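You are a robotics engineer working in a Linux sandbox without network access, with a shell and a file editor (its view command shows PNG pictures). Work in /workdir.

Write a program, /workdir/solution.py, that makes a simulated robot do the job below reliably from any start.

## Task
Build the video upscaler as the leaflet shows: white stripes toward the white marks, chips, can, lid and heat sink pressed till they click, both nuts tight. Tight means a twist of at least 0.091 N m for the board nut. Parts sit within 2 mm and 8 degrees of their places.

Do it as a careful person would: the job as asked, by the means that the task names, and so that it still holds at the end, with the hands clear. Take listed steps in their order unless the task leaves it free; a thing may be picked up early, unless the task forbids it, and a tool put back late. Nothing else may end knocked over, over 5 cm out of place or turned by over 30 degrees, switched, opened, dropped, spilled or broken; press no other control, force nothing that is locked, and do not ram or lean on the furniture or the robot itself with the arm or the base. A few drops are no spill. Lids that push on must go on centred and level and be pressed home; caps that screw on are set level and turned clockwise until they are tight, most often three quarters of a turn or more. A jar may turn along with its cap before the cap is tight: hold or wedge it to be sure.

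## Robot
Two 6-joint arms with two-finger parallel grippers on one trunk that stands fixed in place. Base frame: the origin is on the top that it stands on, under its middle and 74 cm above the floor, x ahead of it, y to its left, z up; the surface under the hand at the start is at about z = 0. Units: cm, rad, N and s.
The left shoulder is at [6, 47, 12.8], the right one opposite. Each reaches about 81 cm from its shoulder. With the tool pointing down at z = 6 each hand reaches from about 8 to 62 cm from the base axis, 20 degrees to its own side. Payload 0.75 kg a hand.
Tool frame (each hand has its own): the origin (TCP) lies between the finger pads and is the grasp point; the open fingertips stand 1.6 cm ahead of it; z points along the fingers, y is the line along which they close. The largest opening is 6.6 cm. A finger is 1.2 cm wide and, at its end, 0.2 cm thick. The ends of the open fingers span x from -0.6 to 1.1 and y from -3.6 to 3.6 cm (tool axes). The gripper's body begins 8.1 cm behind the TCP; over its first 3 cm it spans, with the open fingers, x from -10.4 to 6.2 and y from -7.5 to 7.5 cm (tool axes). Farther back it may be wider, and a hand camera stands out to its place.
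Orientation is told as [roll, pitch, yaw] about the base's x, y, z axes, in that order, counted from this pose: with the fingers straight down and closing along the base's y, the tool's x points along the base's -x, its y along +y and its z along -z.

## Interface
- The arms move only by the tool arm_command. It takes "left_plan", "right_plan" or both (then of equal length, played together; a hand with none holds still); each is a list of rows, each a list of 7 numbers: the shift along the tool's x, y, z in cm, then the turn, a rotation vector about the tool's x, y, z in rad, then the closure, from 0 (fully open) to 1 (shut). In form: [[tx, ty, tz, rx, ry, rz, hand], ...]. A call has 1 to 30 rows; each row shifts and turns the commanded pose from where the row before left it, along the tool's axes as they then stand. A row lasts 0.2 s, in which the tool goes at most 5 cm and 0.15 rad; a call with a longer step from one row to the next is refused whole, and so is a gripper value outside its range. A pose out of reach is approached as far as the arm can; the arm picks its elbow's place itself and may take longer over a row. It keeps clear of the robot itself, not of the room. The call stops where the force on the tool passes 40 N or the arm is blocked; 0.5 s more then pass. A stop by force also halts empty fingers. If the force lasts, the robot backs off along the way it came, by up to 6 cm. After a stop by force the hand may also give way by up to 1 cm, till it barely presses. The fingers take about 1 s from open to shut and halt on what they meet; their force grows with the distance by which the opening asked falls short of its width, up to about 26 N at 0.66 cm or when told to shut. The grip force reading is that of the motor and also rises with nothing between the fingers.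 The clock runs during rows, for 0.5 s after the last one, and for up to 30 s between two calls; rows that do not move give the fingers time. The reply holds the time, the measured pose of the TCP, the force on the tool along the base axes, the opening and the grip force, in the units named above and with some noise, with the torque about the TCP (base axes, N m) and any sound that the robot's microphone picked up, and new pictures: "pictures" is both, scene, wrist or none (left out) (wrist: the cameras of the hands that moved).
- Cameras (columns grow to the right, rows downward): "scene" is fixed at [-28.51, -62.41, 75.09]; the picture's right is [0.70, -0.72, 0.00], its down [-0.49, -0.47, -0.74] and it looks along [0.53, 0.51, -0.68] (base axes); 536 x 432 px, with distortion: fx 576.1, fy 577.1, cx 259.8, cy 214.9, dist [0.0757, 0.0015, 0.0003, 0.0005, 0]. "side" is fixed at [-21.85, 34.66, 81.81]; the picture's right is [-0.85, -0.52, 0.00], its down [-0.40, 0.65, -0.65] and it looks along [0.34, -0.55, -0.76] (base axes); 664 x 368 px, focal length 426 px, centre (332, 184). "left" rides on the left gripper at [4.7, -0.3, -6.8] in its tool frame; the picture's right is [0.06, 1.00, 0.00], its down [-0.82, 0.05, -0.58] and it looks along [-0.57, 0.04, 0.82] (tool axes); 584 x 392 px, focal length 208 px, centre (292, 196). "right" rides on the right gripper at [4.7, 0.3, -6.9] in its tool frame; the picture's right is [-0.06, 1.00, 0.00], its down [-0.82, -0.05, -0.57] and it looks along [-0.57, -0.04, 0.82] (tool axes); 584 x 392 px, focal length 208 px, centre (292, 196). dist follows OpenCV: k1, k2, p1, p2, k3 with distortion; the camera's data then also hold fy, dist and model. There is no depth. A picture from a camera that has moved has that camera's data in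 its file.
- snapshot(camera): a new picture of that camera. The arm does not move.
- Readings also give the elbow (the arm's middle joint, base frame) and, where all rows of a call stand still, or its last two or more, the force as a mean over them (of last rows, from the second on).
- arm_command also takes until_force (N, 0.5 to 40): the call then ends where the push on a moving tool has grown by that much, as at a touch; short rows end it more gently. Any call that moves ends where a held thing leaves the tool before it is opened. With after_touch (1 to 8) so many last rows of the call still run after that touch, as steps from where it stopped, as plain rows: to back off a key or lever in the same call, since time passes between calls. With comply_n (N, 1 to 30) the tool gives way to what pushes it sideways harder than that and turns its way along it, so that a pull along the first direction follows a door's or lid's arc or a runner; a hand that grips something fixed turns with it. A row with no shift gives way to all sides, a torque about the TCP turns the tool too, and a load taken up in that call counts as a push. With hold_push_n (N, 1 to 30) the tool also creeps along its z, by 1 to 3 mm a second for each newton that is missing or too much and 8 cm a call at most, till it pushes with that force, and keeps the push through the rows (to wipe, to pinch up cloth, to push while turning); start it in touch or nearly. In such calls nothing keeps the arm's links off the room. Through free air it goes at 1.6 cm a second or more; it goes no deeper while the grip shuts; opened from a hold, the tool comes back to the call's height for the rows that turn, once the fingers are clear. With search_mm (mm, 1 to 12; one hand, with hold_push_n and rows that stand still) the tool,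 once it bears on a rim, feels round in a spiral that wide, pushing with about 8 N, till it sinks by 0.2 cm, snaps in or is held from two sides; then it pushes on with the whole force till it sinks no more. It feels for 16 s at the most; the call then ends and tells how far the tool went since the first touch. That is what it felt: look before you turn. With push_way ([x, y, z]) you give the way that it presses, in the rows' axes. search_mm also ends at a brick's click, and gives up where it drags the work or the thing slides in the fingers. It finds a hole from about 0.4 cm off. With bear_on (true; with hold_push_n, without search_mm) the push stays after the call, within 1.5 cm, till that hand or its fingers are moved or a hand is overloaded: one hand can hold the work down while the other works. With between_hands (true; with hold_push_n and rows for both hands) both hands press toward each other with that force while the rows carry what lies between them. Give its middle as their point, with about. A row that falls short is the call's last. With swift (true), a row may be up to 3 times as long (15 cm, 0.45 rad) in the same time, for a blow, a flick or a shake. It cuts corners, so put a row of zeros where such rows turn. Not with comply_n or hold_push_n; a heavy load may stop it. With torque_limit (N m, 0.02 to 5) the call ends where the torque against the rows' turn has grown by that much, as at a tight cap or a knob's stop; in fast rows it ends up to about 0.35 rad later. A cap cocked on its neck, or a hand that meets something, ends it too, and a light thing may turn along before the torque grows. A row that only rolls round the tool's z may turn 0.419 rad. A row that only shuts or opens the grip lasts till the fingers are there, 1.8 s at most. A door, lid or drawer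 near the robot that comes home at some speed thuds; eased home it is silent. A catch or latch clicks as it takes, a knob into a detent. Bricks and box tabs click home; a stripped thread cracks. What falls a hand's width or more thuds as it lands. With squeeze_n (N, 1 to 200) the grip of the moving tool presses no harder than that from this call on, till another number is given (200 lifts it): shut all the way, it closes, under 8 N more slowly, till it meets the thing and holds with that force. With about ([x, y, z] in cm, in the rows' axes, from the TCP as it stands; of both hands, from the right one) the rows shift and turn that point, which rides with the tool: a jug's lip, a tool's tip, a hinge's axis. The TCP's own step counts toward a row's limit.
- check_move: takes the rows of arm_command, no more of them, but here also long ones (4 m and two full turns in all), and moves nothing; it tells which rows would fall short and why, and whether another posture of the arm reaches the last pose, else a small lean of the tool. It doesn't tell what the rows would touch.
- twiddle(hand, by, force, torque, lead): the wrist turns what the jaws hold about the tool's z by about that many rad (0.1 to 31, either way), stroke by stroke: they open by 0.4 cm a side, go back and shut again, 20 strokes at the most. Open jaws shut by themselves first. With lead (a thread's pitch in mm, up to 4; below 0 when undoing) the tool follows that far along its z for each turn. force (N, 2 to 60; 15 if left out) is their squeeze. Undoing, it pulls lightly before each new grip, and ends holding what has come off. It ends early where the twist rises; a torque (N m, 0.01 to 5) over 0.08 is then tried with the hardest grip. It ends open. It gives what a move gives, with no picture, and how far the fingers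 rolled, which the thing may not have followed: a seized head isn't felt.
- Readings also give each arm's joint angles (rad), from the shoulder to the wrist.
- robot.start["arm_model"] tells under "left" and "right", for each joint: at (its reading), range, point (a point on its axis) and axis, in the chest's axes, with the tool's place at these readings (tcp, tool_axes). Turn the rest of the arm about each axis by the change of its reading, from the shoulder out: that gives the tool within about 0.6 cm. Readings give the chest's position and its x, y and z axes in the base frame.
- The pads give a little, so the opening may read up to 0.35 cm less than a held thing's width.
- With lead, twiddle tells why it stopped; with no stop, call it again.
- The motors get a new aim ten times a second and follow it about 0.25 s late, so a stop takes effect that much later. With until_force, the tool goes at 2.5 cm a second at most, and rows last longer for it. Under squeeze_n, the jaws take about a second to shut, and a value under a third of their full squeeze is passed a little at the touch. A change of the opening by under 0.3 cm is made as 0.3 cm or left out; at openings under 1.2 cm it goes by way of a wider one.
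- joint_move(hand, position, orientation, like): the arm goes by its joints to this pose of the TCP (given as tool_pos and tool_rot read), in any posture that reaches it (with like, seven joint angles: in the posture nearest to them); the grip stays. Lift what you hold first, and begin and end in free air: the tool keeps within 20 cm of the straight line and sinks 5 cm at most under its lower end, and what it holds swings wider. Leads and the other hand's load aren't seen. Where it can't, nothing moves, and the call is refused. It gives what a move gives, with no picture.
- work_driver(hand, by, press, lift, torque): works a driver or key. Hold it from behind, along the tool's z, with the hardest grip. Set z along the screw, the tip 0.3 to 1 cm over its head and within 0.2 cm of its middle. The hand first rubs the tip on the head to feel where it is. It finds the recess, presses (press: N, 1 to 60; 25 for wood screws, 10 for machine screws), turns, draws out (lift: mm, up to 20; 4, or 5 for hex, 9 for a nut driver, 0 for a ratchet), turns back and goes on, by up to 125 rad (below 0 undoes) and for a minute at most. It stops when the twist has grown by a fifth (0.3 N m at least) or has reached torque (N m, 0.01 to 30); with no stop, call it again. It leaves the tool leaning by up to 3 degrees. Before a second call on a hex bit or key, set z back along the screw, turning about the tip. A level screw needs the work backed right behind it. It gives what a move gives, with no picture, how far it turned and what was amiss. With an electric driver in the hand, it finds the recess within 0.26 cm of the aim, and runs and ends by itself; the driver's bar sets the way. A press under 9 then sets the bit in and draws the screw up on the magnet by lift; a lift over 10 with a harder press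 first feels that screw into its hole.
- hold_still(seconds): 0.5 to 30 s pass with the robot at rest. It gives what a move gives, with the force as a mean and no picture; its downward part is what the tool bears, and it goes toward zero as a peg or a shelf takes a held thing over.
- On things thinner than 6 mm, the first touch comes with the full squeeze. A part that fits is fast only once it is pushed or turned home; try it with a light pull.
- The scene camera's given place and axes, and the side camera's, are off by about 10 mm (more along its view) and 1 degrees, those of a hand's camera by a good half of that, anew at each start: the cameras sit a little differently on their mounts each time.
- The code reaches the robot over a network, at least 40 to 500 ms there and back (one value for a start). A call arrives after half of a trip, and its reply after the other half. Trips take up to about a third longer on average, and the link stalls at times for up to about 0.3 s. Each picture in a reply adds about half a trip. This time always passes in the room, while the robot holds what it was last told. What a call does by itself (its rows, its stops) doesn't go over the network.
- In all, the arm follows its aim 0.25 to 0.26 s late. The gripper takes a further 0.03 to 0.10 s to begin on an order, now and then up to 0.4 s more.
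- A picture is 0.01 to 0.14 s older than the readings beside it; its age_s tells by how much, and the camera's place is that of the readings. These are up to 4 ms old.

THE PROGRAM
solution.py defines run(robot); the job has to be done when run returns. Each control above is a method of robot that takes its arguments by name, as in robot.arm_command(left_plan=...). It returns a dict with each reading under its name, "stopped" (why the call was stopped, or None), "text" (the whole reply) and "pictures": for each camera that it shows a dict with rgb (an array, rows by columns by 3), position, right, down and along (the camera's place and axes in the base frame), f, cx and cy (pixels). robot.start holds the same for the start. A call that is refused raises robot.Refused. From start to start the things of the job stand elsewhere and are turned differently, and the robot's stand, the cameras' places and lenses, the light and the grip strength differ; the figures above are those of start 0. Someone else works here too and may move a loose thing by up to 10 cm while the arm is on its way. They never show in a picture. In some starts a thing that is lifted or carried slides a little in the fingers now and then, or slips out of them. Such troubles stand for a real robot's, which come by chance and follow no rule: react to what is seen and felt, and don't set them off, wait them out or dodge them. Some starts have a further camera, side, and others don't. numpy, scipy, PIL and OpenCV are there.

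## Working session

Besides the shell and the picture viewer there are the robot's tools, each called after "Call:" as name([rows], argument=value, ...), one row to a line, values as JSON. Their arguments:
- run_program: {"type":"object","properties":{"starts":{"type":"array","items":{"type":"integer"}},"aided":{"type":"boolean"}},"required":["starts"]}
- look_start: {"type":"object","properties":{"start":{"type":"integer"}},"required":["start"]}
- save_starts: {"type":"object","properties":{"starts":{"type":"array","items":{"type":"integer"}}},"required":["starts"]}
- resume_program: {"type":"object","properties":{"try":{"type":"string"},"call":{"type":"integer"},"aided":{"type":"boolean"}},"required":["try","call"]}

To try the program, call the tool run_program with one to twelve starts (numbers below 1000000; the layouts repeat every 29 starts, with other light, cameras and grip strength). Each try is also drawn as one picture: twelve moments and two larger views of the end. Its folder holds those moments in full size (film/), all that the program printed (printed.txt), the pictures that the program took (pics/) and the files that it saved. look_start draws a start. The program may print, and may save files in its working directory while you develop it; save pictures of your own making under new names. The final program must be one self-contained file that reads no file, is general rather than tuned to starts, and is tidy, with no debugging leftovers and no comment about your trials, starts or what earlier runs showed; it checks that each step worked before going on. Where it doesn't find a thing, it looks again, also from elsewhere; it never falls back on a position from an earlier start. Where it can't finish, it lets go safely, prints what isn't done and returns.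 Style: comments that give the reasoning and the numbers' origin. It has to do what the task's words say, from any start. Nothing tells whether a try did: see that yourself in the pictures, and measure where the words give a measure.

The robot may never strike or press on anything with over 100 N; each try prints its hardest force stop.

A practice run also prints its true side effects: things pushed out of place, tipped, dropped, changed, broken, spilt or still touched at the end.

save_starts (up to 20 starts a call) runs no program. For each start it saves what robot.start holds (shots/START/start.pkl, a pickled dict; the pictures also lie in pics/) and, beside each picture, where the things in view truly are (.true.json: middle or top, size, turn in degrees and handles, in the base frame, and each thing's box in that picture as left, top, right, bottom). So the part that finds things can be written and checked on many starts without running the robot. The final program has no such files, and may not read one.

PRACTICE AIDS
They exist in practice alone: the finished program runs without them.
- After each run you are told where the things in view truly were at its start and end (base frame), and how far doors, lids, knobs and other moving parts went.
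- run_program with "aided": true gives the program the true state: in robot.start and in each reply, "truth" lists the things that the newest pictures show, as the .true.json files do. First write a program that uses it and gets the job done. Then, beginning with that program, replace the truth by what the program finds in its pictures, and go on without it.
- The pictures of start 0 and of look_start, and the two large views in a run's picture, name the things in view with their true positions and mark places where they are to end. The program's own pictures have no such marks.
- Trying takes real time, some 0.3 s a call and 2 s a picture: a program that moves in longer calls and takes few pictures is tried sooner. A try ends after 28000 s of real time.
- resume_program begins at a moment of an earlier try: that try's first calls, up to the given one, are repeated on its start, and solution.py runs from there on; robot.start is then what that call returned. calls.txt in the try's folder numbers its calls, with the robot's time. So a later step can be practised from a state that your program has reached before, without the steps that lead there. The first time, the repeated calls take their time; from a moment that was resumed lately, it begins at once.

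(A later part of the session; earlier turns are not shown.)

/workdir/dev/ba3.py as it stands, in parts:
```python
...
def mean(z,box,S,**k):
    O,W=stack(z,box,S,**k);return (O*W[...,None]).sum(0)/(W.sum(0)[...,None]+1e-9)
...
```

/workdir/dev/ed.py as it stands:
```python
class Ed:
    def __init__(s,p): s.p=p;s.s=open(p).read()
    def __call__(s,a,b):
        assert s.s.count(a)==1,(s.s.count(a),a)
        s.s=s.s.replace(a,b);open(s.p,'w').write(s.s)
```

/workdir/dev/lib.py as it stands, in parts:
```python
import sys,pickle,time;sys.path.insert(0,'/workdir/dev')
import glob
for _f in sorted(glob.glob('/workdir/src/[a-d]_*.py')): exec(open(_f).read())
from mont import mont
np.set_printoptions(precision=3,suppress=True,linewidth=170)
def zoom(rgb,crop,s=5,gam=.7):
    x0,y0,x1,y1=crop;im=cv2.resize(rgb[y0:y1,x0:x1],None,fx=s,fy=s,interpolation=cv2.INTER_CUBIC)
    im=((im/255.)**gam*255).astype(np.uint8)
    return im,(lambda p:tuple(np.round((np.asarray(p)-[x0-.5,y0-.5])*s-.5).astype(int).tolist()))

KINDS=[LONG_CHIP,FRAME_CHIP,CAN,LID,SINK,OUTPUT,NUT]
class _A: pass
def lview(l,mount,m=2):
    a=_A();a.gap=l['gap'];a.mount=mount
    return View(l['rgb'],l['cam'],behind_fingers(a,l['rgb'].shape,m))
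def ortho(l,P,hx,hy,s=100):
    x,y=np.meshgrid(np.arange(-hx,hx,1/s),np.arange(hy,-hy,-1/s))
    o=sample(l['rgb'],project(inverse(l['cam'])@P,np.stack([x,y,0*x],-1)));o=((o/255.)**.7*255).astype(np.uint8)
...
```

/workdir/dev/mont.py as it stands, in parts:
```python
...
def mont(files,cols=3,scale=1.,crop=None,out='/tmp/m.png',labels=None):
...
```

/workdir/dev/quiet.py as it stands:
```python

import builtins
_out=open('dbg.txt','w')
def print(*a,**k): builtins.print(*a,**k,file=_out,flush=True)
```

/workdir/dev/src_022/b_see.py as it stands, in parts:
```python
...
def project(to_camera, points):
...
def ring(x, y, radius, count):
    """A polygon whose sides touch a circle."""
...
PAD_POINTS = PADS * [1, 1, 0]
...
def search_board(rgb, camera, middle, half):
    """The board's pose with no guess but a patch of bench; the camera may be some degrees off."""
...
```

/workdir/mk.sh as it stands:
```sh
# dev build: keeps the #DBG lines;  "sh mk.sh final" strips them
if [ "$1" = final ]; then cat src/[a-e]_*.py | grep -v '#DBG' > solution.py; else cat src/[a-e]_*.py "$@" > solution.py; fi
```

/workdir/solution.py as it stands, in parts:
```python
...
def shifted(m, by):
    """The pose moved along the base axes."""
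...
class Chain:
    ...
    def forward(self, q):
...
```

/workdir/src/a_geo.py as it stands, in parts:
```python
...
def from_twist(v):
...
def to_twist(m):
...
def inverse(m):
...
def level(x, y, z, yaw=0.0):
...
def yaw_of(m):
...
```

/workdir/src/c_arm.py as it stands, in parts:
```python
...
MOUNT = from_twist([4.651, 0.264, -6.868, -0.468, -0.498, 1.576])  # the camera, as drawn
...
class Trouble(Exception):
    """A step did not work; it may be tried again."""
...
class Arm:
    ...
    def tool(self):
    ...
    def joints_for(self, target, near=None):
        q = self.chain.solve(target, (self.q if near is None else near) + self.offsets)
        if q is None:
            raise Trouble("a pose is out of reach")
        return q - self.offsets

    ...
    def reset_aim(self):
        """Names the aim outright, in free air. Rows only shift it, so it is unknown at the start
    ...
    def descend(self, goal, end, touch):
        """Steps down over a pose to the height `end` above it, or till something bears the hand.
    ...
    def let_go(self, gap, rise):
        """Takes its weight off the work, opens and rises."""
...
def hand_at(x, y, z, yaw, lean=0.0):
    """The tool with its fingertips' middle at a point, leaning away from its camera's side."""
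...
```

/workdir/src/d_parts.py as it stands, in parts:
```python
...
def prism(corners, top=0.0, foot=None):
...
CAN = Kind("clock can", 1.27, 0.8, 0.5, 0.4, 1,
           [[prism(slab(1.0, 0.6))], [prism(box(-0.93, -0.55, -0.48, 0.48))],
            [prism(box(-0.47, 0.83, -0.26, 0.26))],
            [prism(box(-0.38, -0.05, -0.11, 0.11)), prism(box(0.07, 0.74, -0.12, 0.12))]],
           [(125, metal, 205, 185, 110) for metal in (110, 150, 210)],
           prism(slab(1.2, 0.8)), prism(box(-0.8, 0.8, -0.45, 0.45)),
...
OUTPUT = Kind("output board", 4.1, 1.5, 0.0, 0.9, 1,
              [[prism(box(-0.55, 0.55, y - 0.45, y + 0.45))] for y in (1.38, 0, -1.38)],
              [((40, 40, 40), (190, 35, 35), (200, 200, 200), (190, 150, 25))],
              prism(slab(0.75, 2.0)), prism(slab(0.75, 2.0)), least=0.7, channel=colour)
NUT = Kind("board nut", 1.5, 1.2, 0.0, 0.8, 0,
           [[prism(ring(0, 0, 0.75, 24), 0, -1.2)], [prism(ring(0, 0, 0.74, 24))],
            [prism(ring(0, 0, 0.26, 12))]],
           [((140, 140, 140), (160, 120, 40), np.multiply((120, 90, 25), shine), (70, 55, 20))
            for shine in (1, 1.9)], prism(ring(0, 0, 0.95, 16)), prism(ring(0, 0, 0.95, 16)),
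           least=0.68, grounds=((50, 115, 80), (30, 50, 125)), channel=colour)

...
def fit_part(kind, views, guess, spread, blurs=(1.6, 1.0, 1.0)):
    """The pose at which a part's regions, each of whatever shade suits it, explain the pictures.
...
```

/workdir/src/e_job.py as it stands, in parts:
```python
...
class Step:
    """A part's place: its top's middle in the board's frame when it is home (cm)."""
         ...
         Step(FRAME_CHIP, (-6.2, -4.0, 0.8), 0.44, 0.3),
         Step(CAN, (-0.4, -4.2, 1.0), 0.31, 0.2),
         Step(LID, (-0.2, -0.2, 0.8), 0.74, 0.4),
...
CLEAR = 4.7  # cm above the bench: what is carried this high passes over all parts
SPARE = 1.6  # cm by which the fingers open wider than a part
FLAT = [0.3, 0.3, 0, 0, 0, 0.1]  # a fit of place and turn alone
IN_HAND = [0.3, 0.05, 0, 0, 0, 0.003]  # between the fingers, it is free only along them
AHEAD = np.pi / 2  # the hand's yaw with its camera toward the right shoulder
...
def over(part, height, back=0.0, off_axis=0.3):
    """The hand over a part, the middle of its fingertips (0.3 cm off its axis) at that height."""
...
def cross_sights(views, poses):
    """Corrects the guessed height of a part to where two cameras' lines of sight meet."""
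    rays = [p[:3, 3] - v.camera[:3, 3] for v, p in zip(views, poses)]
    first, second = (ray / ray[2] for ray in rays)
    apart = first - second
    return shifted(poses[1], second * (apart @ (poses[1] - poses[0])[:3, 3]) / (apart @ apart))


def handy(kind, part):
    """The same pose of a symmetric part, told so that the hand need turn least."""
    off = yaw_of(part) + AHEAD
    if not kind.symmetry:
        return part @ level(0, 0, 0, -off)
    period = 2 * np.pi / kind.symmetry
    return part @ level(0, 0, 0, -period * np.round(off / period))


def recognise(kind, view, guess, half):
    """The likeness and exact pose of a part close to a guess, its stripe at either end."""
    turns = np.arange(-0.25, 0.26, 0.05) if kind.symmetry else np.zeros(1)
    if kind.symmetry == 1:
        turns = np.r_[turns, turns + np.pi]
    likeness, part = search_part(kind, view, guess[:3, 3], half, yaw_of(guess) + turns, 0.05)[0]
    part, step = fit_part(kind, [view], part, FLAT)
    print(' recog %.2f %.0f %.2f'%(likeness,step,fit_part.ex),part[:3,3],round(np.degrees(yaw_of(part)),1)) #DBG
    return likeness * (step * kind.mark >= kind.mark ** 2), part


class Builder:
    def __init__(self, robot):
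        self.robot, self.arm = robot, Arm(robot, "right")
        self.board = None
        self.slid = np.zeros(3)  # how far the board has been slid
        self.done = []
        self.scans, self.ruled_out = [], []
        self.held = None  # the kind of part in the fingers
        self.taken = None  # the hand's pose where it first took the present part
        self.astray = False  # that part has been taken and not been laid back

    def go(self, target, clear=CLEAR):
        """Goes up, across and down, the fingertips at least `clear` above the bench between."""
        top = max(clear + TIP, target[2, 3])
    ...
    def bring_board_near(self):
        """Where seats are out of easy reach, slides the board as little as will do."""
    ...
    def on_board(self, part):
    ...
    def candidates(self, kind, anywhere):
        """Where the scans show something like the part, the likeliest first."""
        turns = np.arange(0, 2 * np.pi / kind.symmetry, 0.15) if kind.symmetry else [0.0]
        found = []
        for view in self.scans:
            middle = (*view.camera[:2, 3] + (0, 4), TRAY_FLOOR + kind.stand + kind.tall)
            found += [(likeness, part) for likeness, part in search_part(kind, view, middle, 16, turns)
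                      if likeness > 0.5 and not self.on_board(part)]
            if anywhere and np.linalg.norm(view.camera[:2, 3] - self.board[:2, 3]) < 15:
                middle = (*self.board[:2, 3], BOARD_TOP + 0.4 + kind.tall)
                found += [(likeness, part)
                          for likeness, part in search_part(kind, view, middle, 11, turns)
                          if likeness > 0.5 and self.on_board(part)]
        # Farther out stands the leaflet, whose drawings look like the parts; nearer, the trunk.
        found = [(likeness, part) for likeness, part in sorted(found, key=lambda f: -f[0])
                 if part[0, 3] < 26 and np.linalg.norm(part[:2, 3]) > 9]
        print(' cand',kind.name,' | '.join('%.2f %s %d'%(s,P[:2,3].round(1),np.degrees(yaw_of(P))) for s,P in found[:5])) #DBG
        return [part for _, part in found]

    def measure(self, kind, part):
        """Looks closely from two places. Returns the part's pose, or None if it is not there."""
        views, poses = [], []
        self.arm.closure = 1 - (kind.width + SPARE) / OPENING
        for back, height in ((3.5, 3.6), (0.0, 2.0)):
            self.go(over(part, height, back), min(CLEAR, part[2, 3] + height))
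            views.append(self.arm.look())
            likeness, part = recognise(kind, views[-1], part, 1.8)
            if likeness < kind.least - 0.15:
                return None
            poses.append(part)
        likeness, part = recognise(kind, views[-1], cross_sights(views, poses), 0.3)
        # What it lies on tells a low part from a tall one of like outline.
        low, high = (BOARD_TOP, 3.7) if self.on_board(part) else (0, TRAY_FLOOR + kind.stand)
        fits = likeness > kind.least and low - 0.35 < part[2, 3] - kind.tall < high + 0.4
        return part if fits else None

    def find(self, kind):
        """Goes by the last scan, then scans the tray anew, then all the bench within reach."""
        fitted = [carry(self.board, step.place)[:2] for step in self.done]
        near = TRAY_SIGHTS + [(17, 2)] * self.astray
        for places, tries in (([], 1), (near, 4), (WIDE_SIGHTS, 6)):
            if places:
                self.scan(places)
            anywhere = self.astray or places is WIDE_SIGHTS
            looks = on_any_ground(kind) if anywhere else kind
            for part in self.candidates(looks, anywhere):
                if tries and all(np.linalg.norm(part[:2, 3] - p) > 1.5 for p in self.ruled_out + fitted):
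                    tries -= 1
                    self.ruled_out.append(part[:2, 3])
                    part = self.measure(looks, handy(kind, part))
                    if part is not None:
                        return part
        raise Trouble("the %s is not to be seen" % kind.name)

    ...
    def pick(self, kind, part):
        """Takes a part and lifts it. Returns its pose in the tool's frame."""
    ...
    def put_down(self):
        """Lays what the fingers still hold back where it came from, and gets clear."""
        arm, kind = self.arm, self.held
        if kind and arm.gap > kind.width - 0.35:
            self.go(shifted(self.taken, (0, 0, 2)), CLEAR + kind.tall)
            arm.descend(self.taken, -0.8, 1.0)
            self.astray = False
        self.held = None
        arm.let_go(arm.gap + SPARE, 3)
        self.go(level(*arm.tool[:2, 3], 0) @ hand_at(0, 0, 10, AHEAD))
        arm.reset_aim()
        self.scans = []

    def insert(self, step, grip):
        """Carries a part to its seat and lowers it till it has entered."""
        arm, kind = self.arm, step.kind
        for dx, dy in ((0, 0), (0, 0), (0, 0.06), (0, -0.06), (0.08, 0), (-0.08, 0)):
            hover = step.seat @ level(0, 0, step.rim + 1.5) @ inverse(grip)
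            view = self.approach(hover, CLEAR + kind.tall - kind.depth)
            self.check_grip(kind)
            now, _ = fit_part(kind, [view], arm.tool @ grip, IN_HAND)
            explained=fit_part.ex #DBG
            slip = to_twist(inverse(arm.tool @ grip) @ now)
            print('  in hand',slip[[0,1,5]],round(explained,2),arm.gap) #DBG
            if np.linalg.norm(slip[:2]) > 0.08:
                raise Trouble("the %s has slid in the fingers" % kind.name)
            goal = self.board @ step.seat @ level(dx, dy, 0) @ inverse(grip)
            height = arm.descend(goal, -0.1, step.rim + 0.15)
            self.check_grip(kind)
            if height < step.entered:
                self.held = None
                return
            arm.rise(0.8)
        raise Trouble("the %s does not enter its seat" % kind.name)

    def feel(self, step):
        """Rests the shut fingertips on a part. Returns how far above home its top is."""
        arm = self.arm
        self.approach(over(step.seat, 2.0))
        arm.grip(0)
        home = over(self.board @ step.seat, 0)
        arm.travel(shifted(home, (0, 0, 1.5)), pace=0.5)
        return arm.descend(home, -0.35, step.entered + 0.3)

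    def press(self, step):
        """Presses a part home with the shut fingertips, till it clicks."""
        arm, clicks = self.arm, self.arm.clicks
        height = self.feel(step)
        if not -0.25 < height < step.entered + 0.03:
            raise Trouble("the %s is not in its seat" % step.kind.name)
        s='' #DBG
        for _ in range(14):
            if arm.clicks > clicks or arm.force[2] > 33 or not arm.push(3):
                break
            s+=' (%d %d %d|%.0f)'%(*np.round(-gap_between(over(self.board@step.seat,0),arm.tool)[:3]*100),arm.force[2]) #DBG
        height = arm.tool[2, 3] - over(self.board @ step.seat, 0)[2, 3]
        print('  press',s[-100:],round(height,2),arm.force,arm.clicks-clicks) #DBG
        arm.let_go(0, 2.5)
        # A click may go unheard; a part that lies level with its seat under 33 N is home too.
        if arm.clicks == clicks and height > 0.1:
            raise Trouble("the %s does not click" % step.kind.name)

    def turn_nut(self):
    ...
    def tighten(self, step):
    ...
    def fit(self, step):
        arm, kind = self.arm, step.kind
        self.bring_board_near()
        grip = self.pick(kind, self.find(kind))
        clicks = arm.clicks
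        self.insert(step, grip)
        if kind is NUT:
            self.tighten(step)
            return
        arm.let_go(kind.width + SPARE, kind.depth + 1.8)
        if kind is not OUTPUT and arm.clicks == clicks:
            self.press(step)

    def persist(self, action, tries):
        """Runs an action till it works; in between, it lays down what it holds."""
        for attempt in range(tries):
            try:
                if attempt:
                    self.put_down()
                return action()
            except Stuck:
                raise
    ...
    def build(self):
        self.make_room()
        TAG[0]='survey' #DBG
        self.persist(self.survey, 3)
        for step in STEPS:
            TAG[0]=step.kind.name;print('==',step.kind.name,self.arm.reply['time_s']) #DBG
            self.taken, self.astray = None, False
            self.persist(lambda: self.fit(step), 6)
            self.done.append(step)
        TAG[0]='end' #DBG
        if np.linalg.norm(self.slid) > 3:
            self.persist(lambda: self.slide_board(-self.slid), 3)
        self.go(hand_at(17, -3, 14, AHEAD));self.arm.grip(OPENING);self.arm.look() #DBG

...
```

```bash
cd /workdir && cat > dev/f1.py <<'E'
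exec(open('dev/lib.py').read());exec(open('src/e_job.py').read())
import re
print({(round(float(pickle.load(open('shots/%d/start.pkl'%s,'rb'))['pictures']['right']['f']),2)) for s in range(30)})
for d in sorted(glob.glob('runs/024_*')+glob.glob('runs/023_*')):
    LOG,board,_,off,mount=pickle.load(open(d+'/log.pkl','rb'))
    st=pickle.load(open('shots/0/start.pkl','rb'))
    txt=open(d+'/dbg.txt').read()
    P=[float(x) for x in re.findall(r'press.*?(-?\d\.\d+) \[',txt)]
    b=np.array([float(x) for x in re.findall(r'survey.*\[(.*)\]',txt)[0].split()]);b=from_twist(b)
    out=[]
    for f in (205.8,206.8,207.8,208.8,209.8):
        FOCAL=207.8;ms=[]
        V=[]
        for l in LOG:
            if l['tag']!='survey':continue
            bb,pads,pix=search_board(l['rgb'],l['cam'],b[:2,3],3) if f==205.8 else l['c']
            l['c']=(bb,pads,pix)
            if len(pads)<20: continue
            FOCAL=f
            r=least_squares(lambda v:(project(inverse(l['cam'])@bb@from_twist(v),PAD_POINTS[pads])-pix).ravel(),np.zeros(6));ms+=list(r.fun)
            FOCAL=207.8
        out.append(np.mean(np.square(ms)))
    p=np.polyfit([-2,-1,0,1,2],out,2)
    print(d[5:],'best f %.2f'%(207.8-p[1]/2/p[0]),np.sqrt(out),'P %.2f'%np.mean(P),to_twist(inverse(MOUNT)@mount))
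E
python3 dev/f1.py
```

```text
{207.8}
023_start15 best f 207.44 [0.114 0.107 0.106 0.112 0.123] P -0.00 [-0.08  -0.274  1.087 -0.    -0.001 -0.   ]
023_start27 best f 207.69 [0.142 0.139 0.138 0.139 0.143] P 0.11 [-0.572  0.272 -0.248  0.003  0.008 -0.006]
023_start3 best f 207.39 [0.138 0.132 0.132 0.137 0.146] P -0.03 [-0.636  0.022 -0.56   0.01   0.009 -0.001]
023_start9 best f 207.64 [0.102 0.098 0.098 0.099 0.104] P -0.02 [ 0.046 -0.23   0.122  0.003  0.013 -0.001]
024_start100 best f 207.29 [0.083 0.074 0.074 0.083 0.098] P 0.12 [ 0.033 -0.329  1.127  0.008  0.     0.002]
024_start101 best f 207.67 [0.124 0.117 0.115 0.118 0.126] P 0.03 [-0.125  0.062  0.197 -0.002 -0.004 -0.001]
024_start103 best f 207.62 [0.09  0.08  0.077 0.083 0.095] P 0.06 [ 0.002  0.25  -0.101 -0.004 -0.004  0.005]
024_start104 best f 207.34 [0.108 0.101 0.101 0.108 0.12 ] P -0.08 [ 0.545  0.029  0.513 -0.005  0.005  0.003]
024_start105 best f 207.26 [0.135 0.132 0.132 0.136 0.144] P 0.03 [ 0.148 -0.066 -0.927  0.007  0.003 -0.006]
024_start106 best f 207.15 [0.139 0.136 0.137 0.141 0.149] P 0.02 [-0.112 -0.238  0.078  0.008  0.007  0.004]
024_start107 best f 207.49 [0.097 0.087 0.085 0.093 0.107] P 0.01 [-0.886 -0.542  0.525  0.005 -0.004  0.003]
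024_start108 best f 207.31 [0.123 0.117 0.117 0.123 0.135] P -0.00 [ 0.356 -0.373  0.669 -0.003 -0.005 -0.01 ]
024_start110 best f 207.35 [0.127 0.121 0.121 0.126 0.136] P 0.06 [-0.058  0.036  0.226  0.008  0.011  0.005]
024_start111 best f 207.65 [0.122 0.114 0.112 0.116 0.126] P 0.05 [-0.339  0.046  0.417  0.009  0.01  -0.014]
024_start114 best f 207.39 [0.117 0.113 0.113 0.116 0.123] P 0.06 [-0.339 -0.13   1.599  0.007 -0.    -0.002]
024_start116 best f 207.72 [0.114 0.106 0.103 0.107 0.116] P 0.12 [ 0.124  0.126 -0.369  0.004  0.001 -0.004]
```

```bash
cd /workdir && cat > dev/h2.py <<'E'
import re,glob,sys,numpy as np
np.set_printoptions(precision=3,suppress=True)
NOM=dict(long=1.55,frame=1.55,clock=1.7,shield=1.2,heat=2.6,output=1.9,board=1.6)
R=[]
for d in sorted(sum([glob.glob('runs/%s_*'%a) for a in sys.argv[1:]],[])):
    blocks=open(d+'/dbg.txt').read().split('== ')[1:];Ps=[];Z=[]
    for b in blocks:
        name=b.split()[0]
        z=re.search(r'pick z (\S+)',b)
        if not z: continue
        downs=[re.findall(r'\((-?\d+) (-?\d+) (-?\d+)\|(-?\d+)\)',l) for l in b[z.end():].split('\n') if l.startswith('  down')]
        P=re.search(r'press.*?(-?\d\.\d+) \[',b)
        dz=float(z[1])-NOM[name]
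        if P and len(downs)>=2 and 'Trouble' not in b and int(downs[0][-1][2])<33:
            R.append((name,d[-3:],int(downs[0][-1][2])/100,int(downs[-1][-1][2])/100,float(P[1]),dz,np.mean(Ps) if Ps else np.nan,np.mean(Z) if Z else np.nan))
        if P: Ps.append(float(P[1]))
        Z.append(dz)
A=np.array([r[2:] for r in R]);names=np.array([r[0] for r in R]);K=np.array([names==n for n in ('long','frame','clock','shield','heat')]).T*1.
ok=~np.isnan(A).any(1)
def reg(y,cols,lab):
    X=np.c_[K[:,1:],A[:,cols]][ok];c=np.linalg.lstsq(X,A[ok,y],rcond=None)[0];print(lab,c,'res %.3f'%np.std(A[ok,y]-X@c))
print(ok.sum())
reg(0,[],'stop');reg(0,[3],'stop~dz');reg(0,[3,4],'stop~dz,Pprev');reg(0,[3,5],'stop~dz,dzprev');reg(0,[3,4,5],'all')
reg(1,[],'feel');reg(1,[4],'feel~Pprev');reg(2,[],'P');reg(2,[4],'P~Pprev')
E
python3 dev/h2.py 023 024
```

```text
54
stop [0.144 0.141 0.171 0.069] res 0.056
stop~dz [0.148 0.126 0.163 0.084 0.328] res 0.051
stop~dz,Pprev [0.142 0.112 0.152 0.082 0.498 0.426] res 0.048
stop~dz,dzprev [ 0.15   0.119  0.169  0.101  0.51  -0.475] res 0.047
all [ 0.145  0.109  0.159  0.098  0.621  0.337 -0.414] res 0.045
feel [0.124 0.109 0.154 0.115] res 0.057
feel~Pprev [0.105 0.095 0.137 0.092 1.005] res 0.030
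P [0.015 0.014 0.064 0.008] res 0.055
P~Pprev [-0.003  0.     0.048 -0.013  0.964] res 0.029
```

```bash
cd /workdir && cat > dev/n1.py <<'E'
exec(open('dev/lib.py').read());exec(open('src/e_job.py').read())
ims=[];labs=[]
for r in ('101','106','104','108','116','111'):
    LOG,board,_,off,mount=pickle.load(open('runs/024_start%s/log.pkl'%r,'rb'))
    n=0
    for i,l in enumerate(LOG):
        if l['tag']==NUT.name and 1.2<l['gap']<1.6 and n<4:
            n+=1
            c=project(inverse(mount),[0,0,.8]).astype(int)
            im,f=zoom(l['rgb'],(c[0]-36,c[1]-34,c[0]+36,c[1]+40),4,.8);ims.append(im);labs.append('%s %d'%(r,i))
mont(ims,6,1,out='/tmp/m.png',labels=labs)
E
python3 dev/n1.py
```

```text
(no output)
```

View /tmp/m.png

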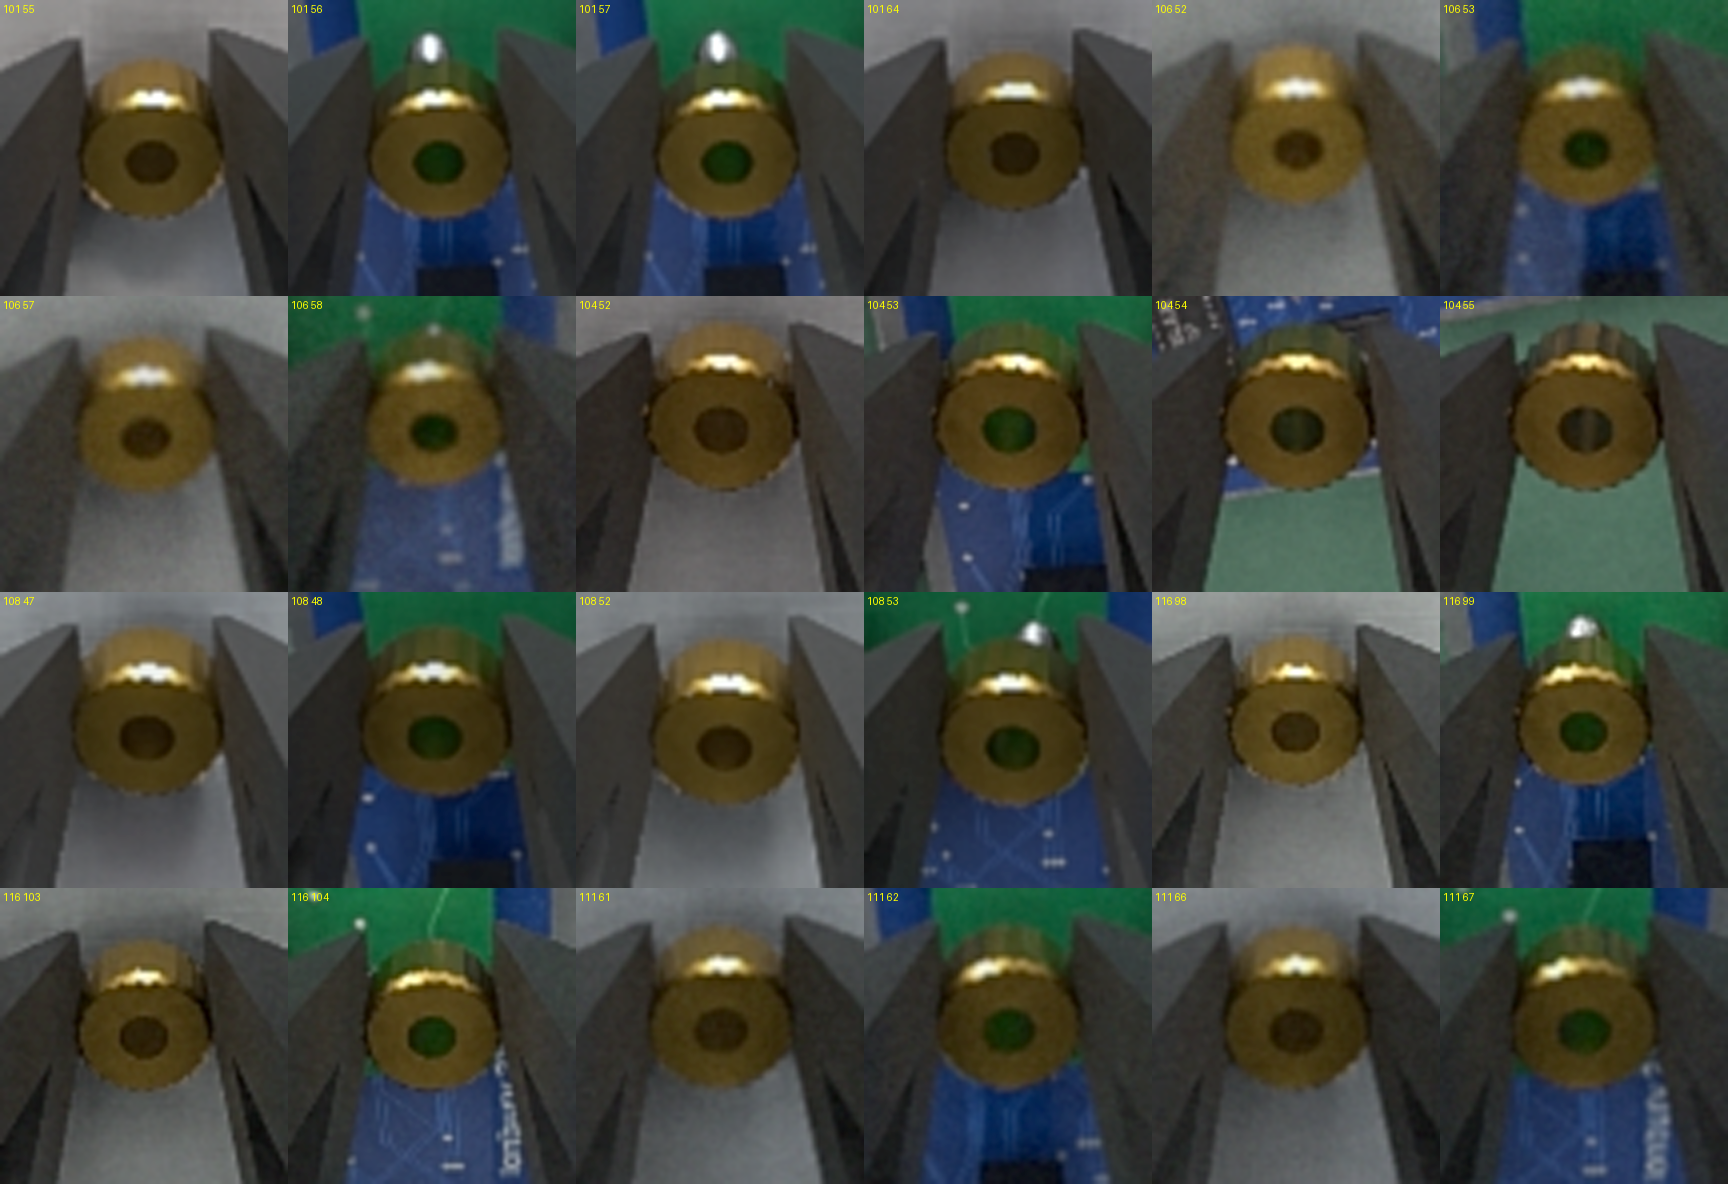

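```bash
cd /workdir && cat > dev/n2.py <<'E'
exec(open('dev/lib.py').read());exec(open('src/e_job.py').read())
_p=print
def print(*a,**k):pass
variants={'old':NUT,'r.55':replace(NUT,core=prism(ring(0,0,.55,16))),'r.48':replace(NUT,core=prism(ring(0,0,.48,16)))}
res={k:[] for k in variants}
for d in sorted(glob.glob('runs/024_*')+glob.glob('runs/023_*')):
    LOG,board,_,off,mount=pickle.load(open(d+'/log.pkl','rb'))
    for i,l in enumerate(LOG[:-1]):
        if l['tag']==NUT.name and 1.2<l['gap']<1.6 and LOG[i-1]['gap']>2.5 and LOG[i-2]['gap']>2.5 and LOG[i+1]['gap']<1.6 and l['tool'][2,3]<3:
            V=[lview(x,mount) for x in LOG[i-2:i+2]];s=d[-3:]
            for name,k in variants.items():
                T=l['tool'];part=level(*T[:2,3],1.6,yaw_of(T));poses=[]
                for v in V[:2]:
                    lk,part=recognise(k,v,part,1.8);poses.append(part)
                part=cross_sights(V[:2],poses);z=part[2,3]
                part,st=fit_part(k,[V[1]],part,FLAT)
                middle = inverse(part) @ T @ inverse(over(np.eye(4), 0))
                p2,st2=fit_part(k,[V[2]],part@level(0,middle[1,3],0,yaw_of(middle)),IN_HAND);e=fit_part.ex
                grip=inverse(T)@p2;T2=LOG[i+1]['tool']
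                p3,st3=fit_part(k,[V[3]],T2@grip,IN_HAND)
                r=(z,(inverse(part)@p2)[0,3],*to_twist(inverse(T2@grip)@p3)[:2],st,st2,st3,e)
                res[name].append(r);s+=' | %.2f %5.2f %5.2f %5.2f %3.0f %3.0f %3.0f %.2f'%r
            _p(s)
for k,v in res.items(): _p(k,np.mean(v,0),np.std(v,0))
E
python3 dev/n2.py
```

```text
t15 | 1.54  0.00  0.01  0.01 -46 -32 -40 0.38 | 1.53  0.00 -0.00 -0.00 -48 -33 -40 0.90 | 1.52 -0.00 -0.00  0.00 -48 -34 -41 0.90
t15 | 1.64 -0.00  0.02  0.00 -41 -30 -39 0.35 | 1.64  0.00 -0.00 -0.01 -42 -31 -39 0.87 | 1.64  0.00 -0.01 -0.01 -42 -32 -40 0.89
rt3 | 1.65 -0.01  0.02  0.01 -32 -26 -24 0.68 | 1.60  0.01  0.01  0.00 -28 -24 -24 0.82 | 1.60  0.01  0.01  0.00 -28 -25 -25 0.87
rt3 | 1.64 -0.05  0.03 -0.03 -33 -25 -29 0.69 | 1.57 -0.02 -0.00 -0.00 -29 -25 -27 0.84 | 1.57 -0.02 -0.00 -0.00 -29 -26 -28 0.87
rt9 | 1.69  0.00  0.02  0.00 -27 -26 -25 0.66 | 1.68 -0.00 -0.00 -0.01 -31 -27 -24 0.84 | 1.68 -0.00 -0.00 -0.01 -31 -28 -25 0.86
rt9 | 1.74 -0.10  0.06  0.02 -37 -27 -21 0.71 | 1.73 -0.08  0.00  0.00 -40 -28 -21 0.84 | 1.73 -0.08  0.00  0.00 -40 -29 -22 0.86
101 | 1.68  0.06 -0.10  0.01 -28 -19 -25 0.30 | 1.58 -0.18 -0.00 -0.00 -29 -24 -28 0.89 | 1.59 -0.18 -0.00 -0.00 -29 -24 -29 0.92
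101 | 1.75 -0.10  0.06 -0.02 -28 -18 -25 0.43 | 1.70 -0.09  0.00 -0.00 -28 -19 -25 0.89 | 1.71 -0.08 -0.00 -0.00 -28 -19 -26 0.92
101 | 1.68 -0.03  0.03 -0.00 -29 -20 -21 0.45 | 1.60 -0.03 -0.00 -0.00 -30 -21 -21 0.89 | 1.60 -0.03 -0.00 -0.00 -30 -21 -22 0.92
104 | 1.73  0.01  0.04  0.00 -35 -19 -25 0.39 | 1.70  0.02  0.00 -0.00 -35 -19 -24 0.85 | 1.69  0.02  0.00 -0.00 -36 -20 -25 0.89
104 | 1.68 -0.01  0.03  0.01 -30 -24 -32 0.40 | 1.65  0.00 -0.00 -0.00 -30 -25 -32 0.87 | 1.65  0.00 -0.00 -0.00 -31 -25 -33 0.89
105 | 1.86  0.03  0.05  0.00 -36 -31 -28 0.49 | 1.85  0.06 -0.00 -0.00 -34 -31 -27 0.88 | 1.85  0.06 -0.00 -0.00 -34 -32 -27 0.91
105 | 1.73 -0.01  0.05  0.00 -34 -24 -28 0.54 | 1.82  0.05 -0.00  0.00 -32 -24 -27 0.88 | 1.83  0.05 -0.00  0.00 -32 -25 -28 0.92
106 | 1.56 -0.07  0.04  0.00 -38 -35 -36 0.42 | 1.62 -0.04  0.00 -0.00 -37 -34 -34 0.93 | 1.63 -0.04  0.00 -0.00 -37 -35 -35 0.95
106 | 1.56 -0.03  0.15  0.00 -38 -29 -35 0.47 | 1.59  0.01  0.07 -0.00 -38 -29 -33 0.92 | 1.60  0.01  0.07 -0.00 -38 -30 -35 0.94
106 | 1.55 -0.03  0.06 -0.01 -39 -26 -33 0.47 | 1.60  0.03  0.00 -0.02 -37 -27 -32 0.92 | 1.60  0.02  0.00 -0.02 -37 -27 -33 0.94
108 | 1.64 -0.03  0.04 -0.01 -23 -19 -19 0.47 | 1.59 -0.01 -0.00  0.00 -23 -20 -20 0.87 | 1.60 -0.01 -0.00  0.00 -24 -21 -20 0.90
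108 | 1.72 -0.11  0.07 -0.00 -22 -22 -23 0.52 | 1.69 -0.09 -0.01 -0.00 -21 -22 -23 0.85 | 1.70 -0.08 -0.01 -0.00 -22 -23 -23 0.89
110 | 1.54 -0.05  0.02  0.01 -33 -20 -25 0.52 | 1.48 -0.03  0.00 -0.00 -31 -20 -23 0.85 | 1.49 -0.04  0.00 -0.00 -31 -20 -23 0.89
110 | 1.57 -0.07  0.06  0.00 -37 -22 -26 0.48 | 1.51 -0.07  0.00 -0.01 -33 -22 -25 0.86 | 1.52 -0.07  0.00 -0.00 -33 -22 -26 0.90
111 | 1.69 -0.03  0.02 -0.03 -35 -17 -20 0.40 | 1.69  0.00 -0.00 -0.00 -35 -17 -20 0.83 | 1.69  0.00 -0.00 -0.00 -35 -17 -20 0.87
111 | 1.63 -0.07  0.01 -0.03 -28 -18 -20 0.44 | 1.60 -0.06  0.01 -0.00 -28 -17 -20 0.86 | 1.60 -0.06  0.01 -0.00 -28 -18 -20 0.89
114 | 1.65 -0.02  0.02  0.00 -43 -28 -32 0.42 | 1.65 -0.01  0.00 -0.00 -45 -28 -31 0.87 | 1.65 -0.01  0.00 -0.00 -45 -28 -32 0.88
114 | 1.75 -0.05  0.03  0.01 -34 -33 -40 0.37 | 1.73 -0.04 -0.00  0.00 -34 -34 -40 0.88 | 1.73 -0.04 -0.00  0.00 -34 -35 -41 0.90
116 | 1.58  0.02  0.02  0.01 -33 -27 -31 0.40 | 1.58  0.01  0.00  0.00 -33 -28 -30 0.84 | 1.57  0.01  0.00  0.00 -33 -28 -31 0.87
116 | 1.54  0.02  0.03 -0.00 -30 -21 -29 0.34 | 1.53  0.01  0.01  0.00 -30 -22 -29 0.88 | 1.53  0.01  0.00  0.00 -30 -23 -30 0.90
old [  1.654  -0.028   0.034  -0.001 -33.328 -24.512 -27.951   0.469] [0.08  0.041 0.037 0.013 5.659 4.967 6.184 0.108]
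r.55 [  1.635  -0.021   0.003  -0.002 -33.105 -24.947 -27.681   0.87 ] [0.087 0.05  0.015 0.004 5.937 4.967 6.087 0.027]
r.48 [  1.637  -0.021   0.003  -0.002 -33.237 -25.629 -28.388   0.897] [0.087 0.048 0.014 0.004 5.989 5.07  6.19  0.024]
```

```bash
cd /workdir && cp -r src src_v24 && python3 - <<'E'
import sys;sys.path.insert(0,'dev')
from ed import Ed
r=Ed('src/d_parts.py')
r("""prism(ring(0, 0, 0.95, 16)), prism(ring(0, 0, 0.95, 16)),
           least=0.68, grounds""","""prism(ring(0, 0, 0.95, 16)), prism(ring(0, 0, 0.52, 16)),
           least=0.68, mark=-8, grounds""")
r=Ed('src/c_arm.py')
r("""        if q is None:
            raise Trouble("a pose is out of reach")
        return q - self.offsets""","""        if q is None or np.any(np.clip(q - self.offsets, *self.chain.limits.T) != q - self.offsets):
            raise Trouble("a pose is out of reach")
        return q - self.offsets""")
r=Ed('src/e_job.py')
r("Step(CAN, (-0.4, -4.2, 1.0), 0.31, 0.2)","Step(CAN, (-0.4, -4.2, 1.0), 0.44, 0.3)")
r("""    return shifted(poses[1], second * (apart @ (poses[1] - poses[0])[:3, 3]) / (apart @ apart))
""","""    rise = apart @ (poses[1] - poses[0])[:3, 3] / (apart @ apart)
    # Where they nearly agree, the guess (the tray's height) is as good as the sights, 0.06 cm.
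    return shifted(poses[1], second * (rise / 2 if abs(rise) < 0.25 else rise))
""")
r("""    period = 2 * np.pi / kind.symmetry
    return part @ level(0, 0, 0, -period * np.round(off / period))
""","""    period = 2 * np.pi / kind.symmetry
    return part @ level(0, 0, 0, -period * np.round(off / period))
""")
r("""        turns = np.arange(0, 2 * np.pi / kind.symmetry, 0.15) if kind.symmetry else [0.0]
""","""        turns = np.arange(-1.5, 1.6, 0.15) - AHEAD if kind.symmetry else [-AHEAD]
""")
r("""            if likeness < kind.least - 0.15:
                return None
""","""            # The wrist cannot turn far enough for a part that lies the wrong way round.
            if likeness < kind.least - 0.15 or np.cos(yaw_of(part) + AHEAD) < -0.4:
                return None
""")
r("self.measure(looks, handy(kind, part))","self.measure(looks, part)")
s=open('src/e_job.py').read()
a=s.index('def handy');b=s.index('def recognise')
open('src/e_job.py','w').write(s[:a]+s[b:])
r=Ed('src/e_job.py')
r("""        self.astray = False  # that part has been taken and not been laid back
""","""        self.astray = False  # that part has been taken and not been laid back
        self.seated = False  # that part has been left in its seat
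        self.homes = []  # the heights read at the parts that have clicked home
""")
r("""        arm.let_go(arm.gap + SPARE, 3)
        self.go(level(*arm.tool[:2, 3], 0) @ hand_at(0, 0, 10, AHEAD))
        arm.reset_aim()
""","""        arm.let_go(arm.gap + SPARE, 3)
        arm.aim = arm.chain.forward(arm.q)
        arm.reset_aim()
        self.go(level(*arm.tool[:2, 3], 0) @ hand_at(0, 0, 10, AHEAD))
""")
r("np.linalg.norm(slip[:2]) > 0.08","np.linalg.norm(slip[:2]) > 0.05")
r("""            if height < step.entered:
                self.held = None
                return""","""            if height < step.entered:
                self.held, self.seated = None, True
                return""")
r("""        return arm.descend(home, -0.35, step.entered + 0.3)
""","""        return arm.descend(home, -0.35, step.entered + 0.3) - np.mean(self.homes or [0])
""")
r("""        if not -0.25 < height < step.entered + 0.03:
            raise""","""        if not -0.25 < height < step.entered + 0.03:
            self.seated = False
            raise""")
r("""        if arm.clicks == clicks and height > 0.1:
            raise Trouble("the %s does not click" % step.kind.name)
""","""        if arm.clicks > clicks:
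            self.homes.append(height)
        elif height - np.mean(self.homes or [0]) > 0.07:
            raise Trouble("the %s does not click" % step.kind.name)
""")
r("""        self.bring_board_near()
        grip = self.pick(kind, self.find(kind))
        clicks = arm.clicks
        self.insert(step, grip)
        if kind is NUT:
            self.tighten(step)
            return
        arm.let_go(kind.width + SPARE, kind.depth + 1.8)
        if kind is not OUTPUT and arm.clicks == clicks:
            self.press(step)
""","""        clicks = arm.clicks
        if not self.seated:
            self.bring_board_near()
            part = self.find(kind)
            askew = self.astray and self.on_board(part)
            grip = self.pick(kind, part)
            if askew:
                raise Trouble("the %s may lie askew, so it goes back to the tray" % kind.name)
            self.insert(step, grip)
            if kind is NUT:
                self.seated = False
                self.tighten(step)
                return
            arm.let_go(kind.width + SPARE, kind.depth + 1.8)
        if kind is not OUTPUT and arm.clicks == clicks:
            self.press(step)
""")
r("self.taken, self.astray = None, False","self.taken, self.astray, self.seated = None, False, False")
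E
sh mk.sh dev/quiet.py; python3 -c "
import ast;ast.parse(open('solution.py').read())"; python3 - <<'E'
import json
for s in (0,9,3):
    import glob
    f=glob.glob('/workdir/shots/%d/pics/*scene*.true.json'%s)[0]
    for t in json.load(open(f)) if isinstance(json.load(open(f)),list) else json.load(open(f)).get('things',[]):
        if 'leaf' in t['name'] or 'tray' in t['name']: print(s,t)
E
```

```text
0 {'name': 'leaflet', 'centre': [40.8, -3.0, 13.3], 'size': [42.0, 19.3, 26.5], 'yaw': -91.0, 'tilt': 0, 'foot_top_z': [0.0, 26.5], 'box': [186, 39, 419, 266]}
0 {'name': 'chip tray', 'centre': [11.6, -25.4, 0.7], 'size': [22.2, 21.2, 1.3], 'yaw': -103.0, 'tilt': 0, 'foot_top_z': [0.0, 1.3], 'box': [179, 263, 359, 429]}
9 {'name': 'chip tray', 'centre': [10.1, -21.6, 0.7], 'size': [22.2, 21.2, 1.3], 'yaw': -84.0, 'tilt': 0, 'foot_top_z': [0.0, 1.3], 'box': [240, 274, 402, 422]}
9 {'name': 'leaflet', 'centre': [34.1, 0.7, 13.3], 'size': [42.0, 19.3, 26.5], 'yaw': -89.0, 'tilt': 0, 'foot_top_z': [0.0, 26.5], 'box': [271, 72, 476, 306]}
3 {'name': 'chip tray', 'centre': [15.1, -25.3, 0.7], 'size': [22.2, 21.2, 1.3], 'yaw': -89.0, 'tilt': 0, 'foot_top_z': [0.0, 1.3], 'box': [226, 263, 431, 422]}
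3 {'name': 'leaflet', 'centre': [41.7, -1.9, 13.3], 'size': [42.0, 19.3, 26.5], 'yaw': -91.0, 'tilt': 0, 'foot_top_z': [0.0, 26.5], 'box': [197, 37, 441, 270]}
```

```bash
cd /workdir && python3 - <<'E'
import sys;sys.path.insert(0,'dev')
from ed import Ed
r=Ed('src/e_job.py')
r("""        for back, height in ((3.5, 3.6), (0.0, 2.0)):
            self.go(over(part, height, back), min(CLEAR, part[2, 3] + height))
""","""        for back, height, turn in ((3.5, 3.6, 0.5), (0.0, 2.0, 2.0)):
            # The gripper is long: till a part is sure, it does not swing round toward the leaflet.
            yaw = np.clip(yaw_of(level(0, 0, 0, AHEAD) @ part), -turn, turn) - AHEAD
            self.go(over(level(*part[:3, 3], yaw), height, back), min(CLEAR, part[2, 3] + height))
""")
E
sh mk.sh dev/quiet.py
```

```text
(no output)
```

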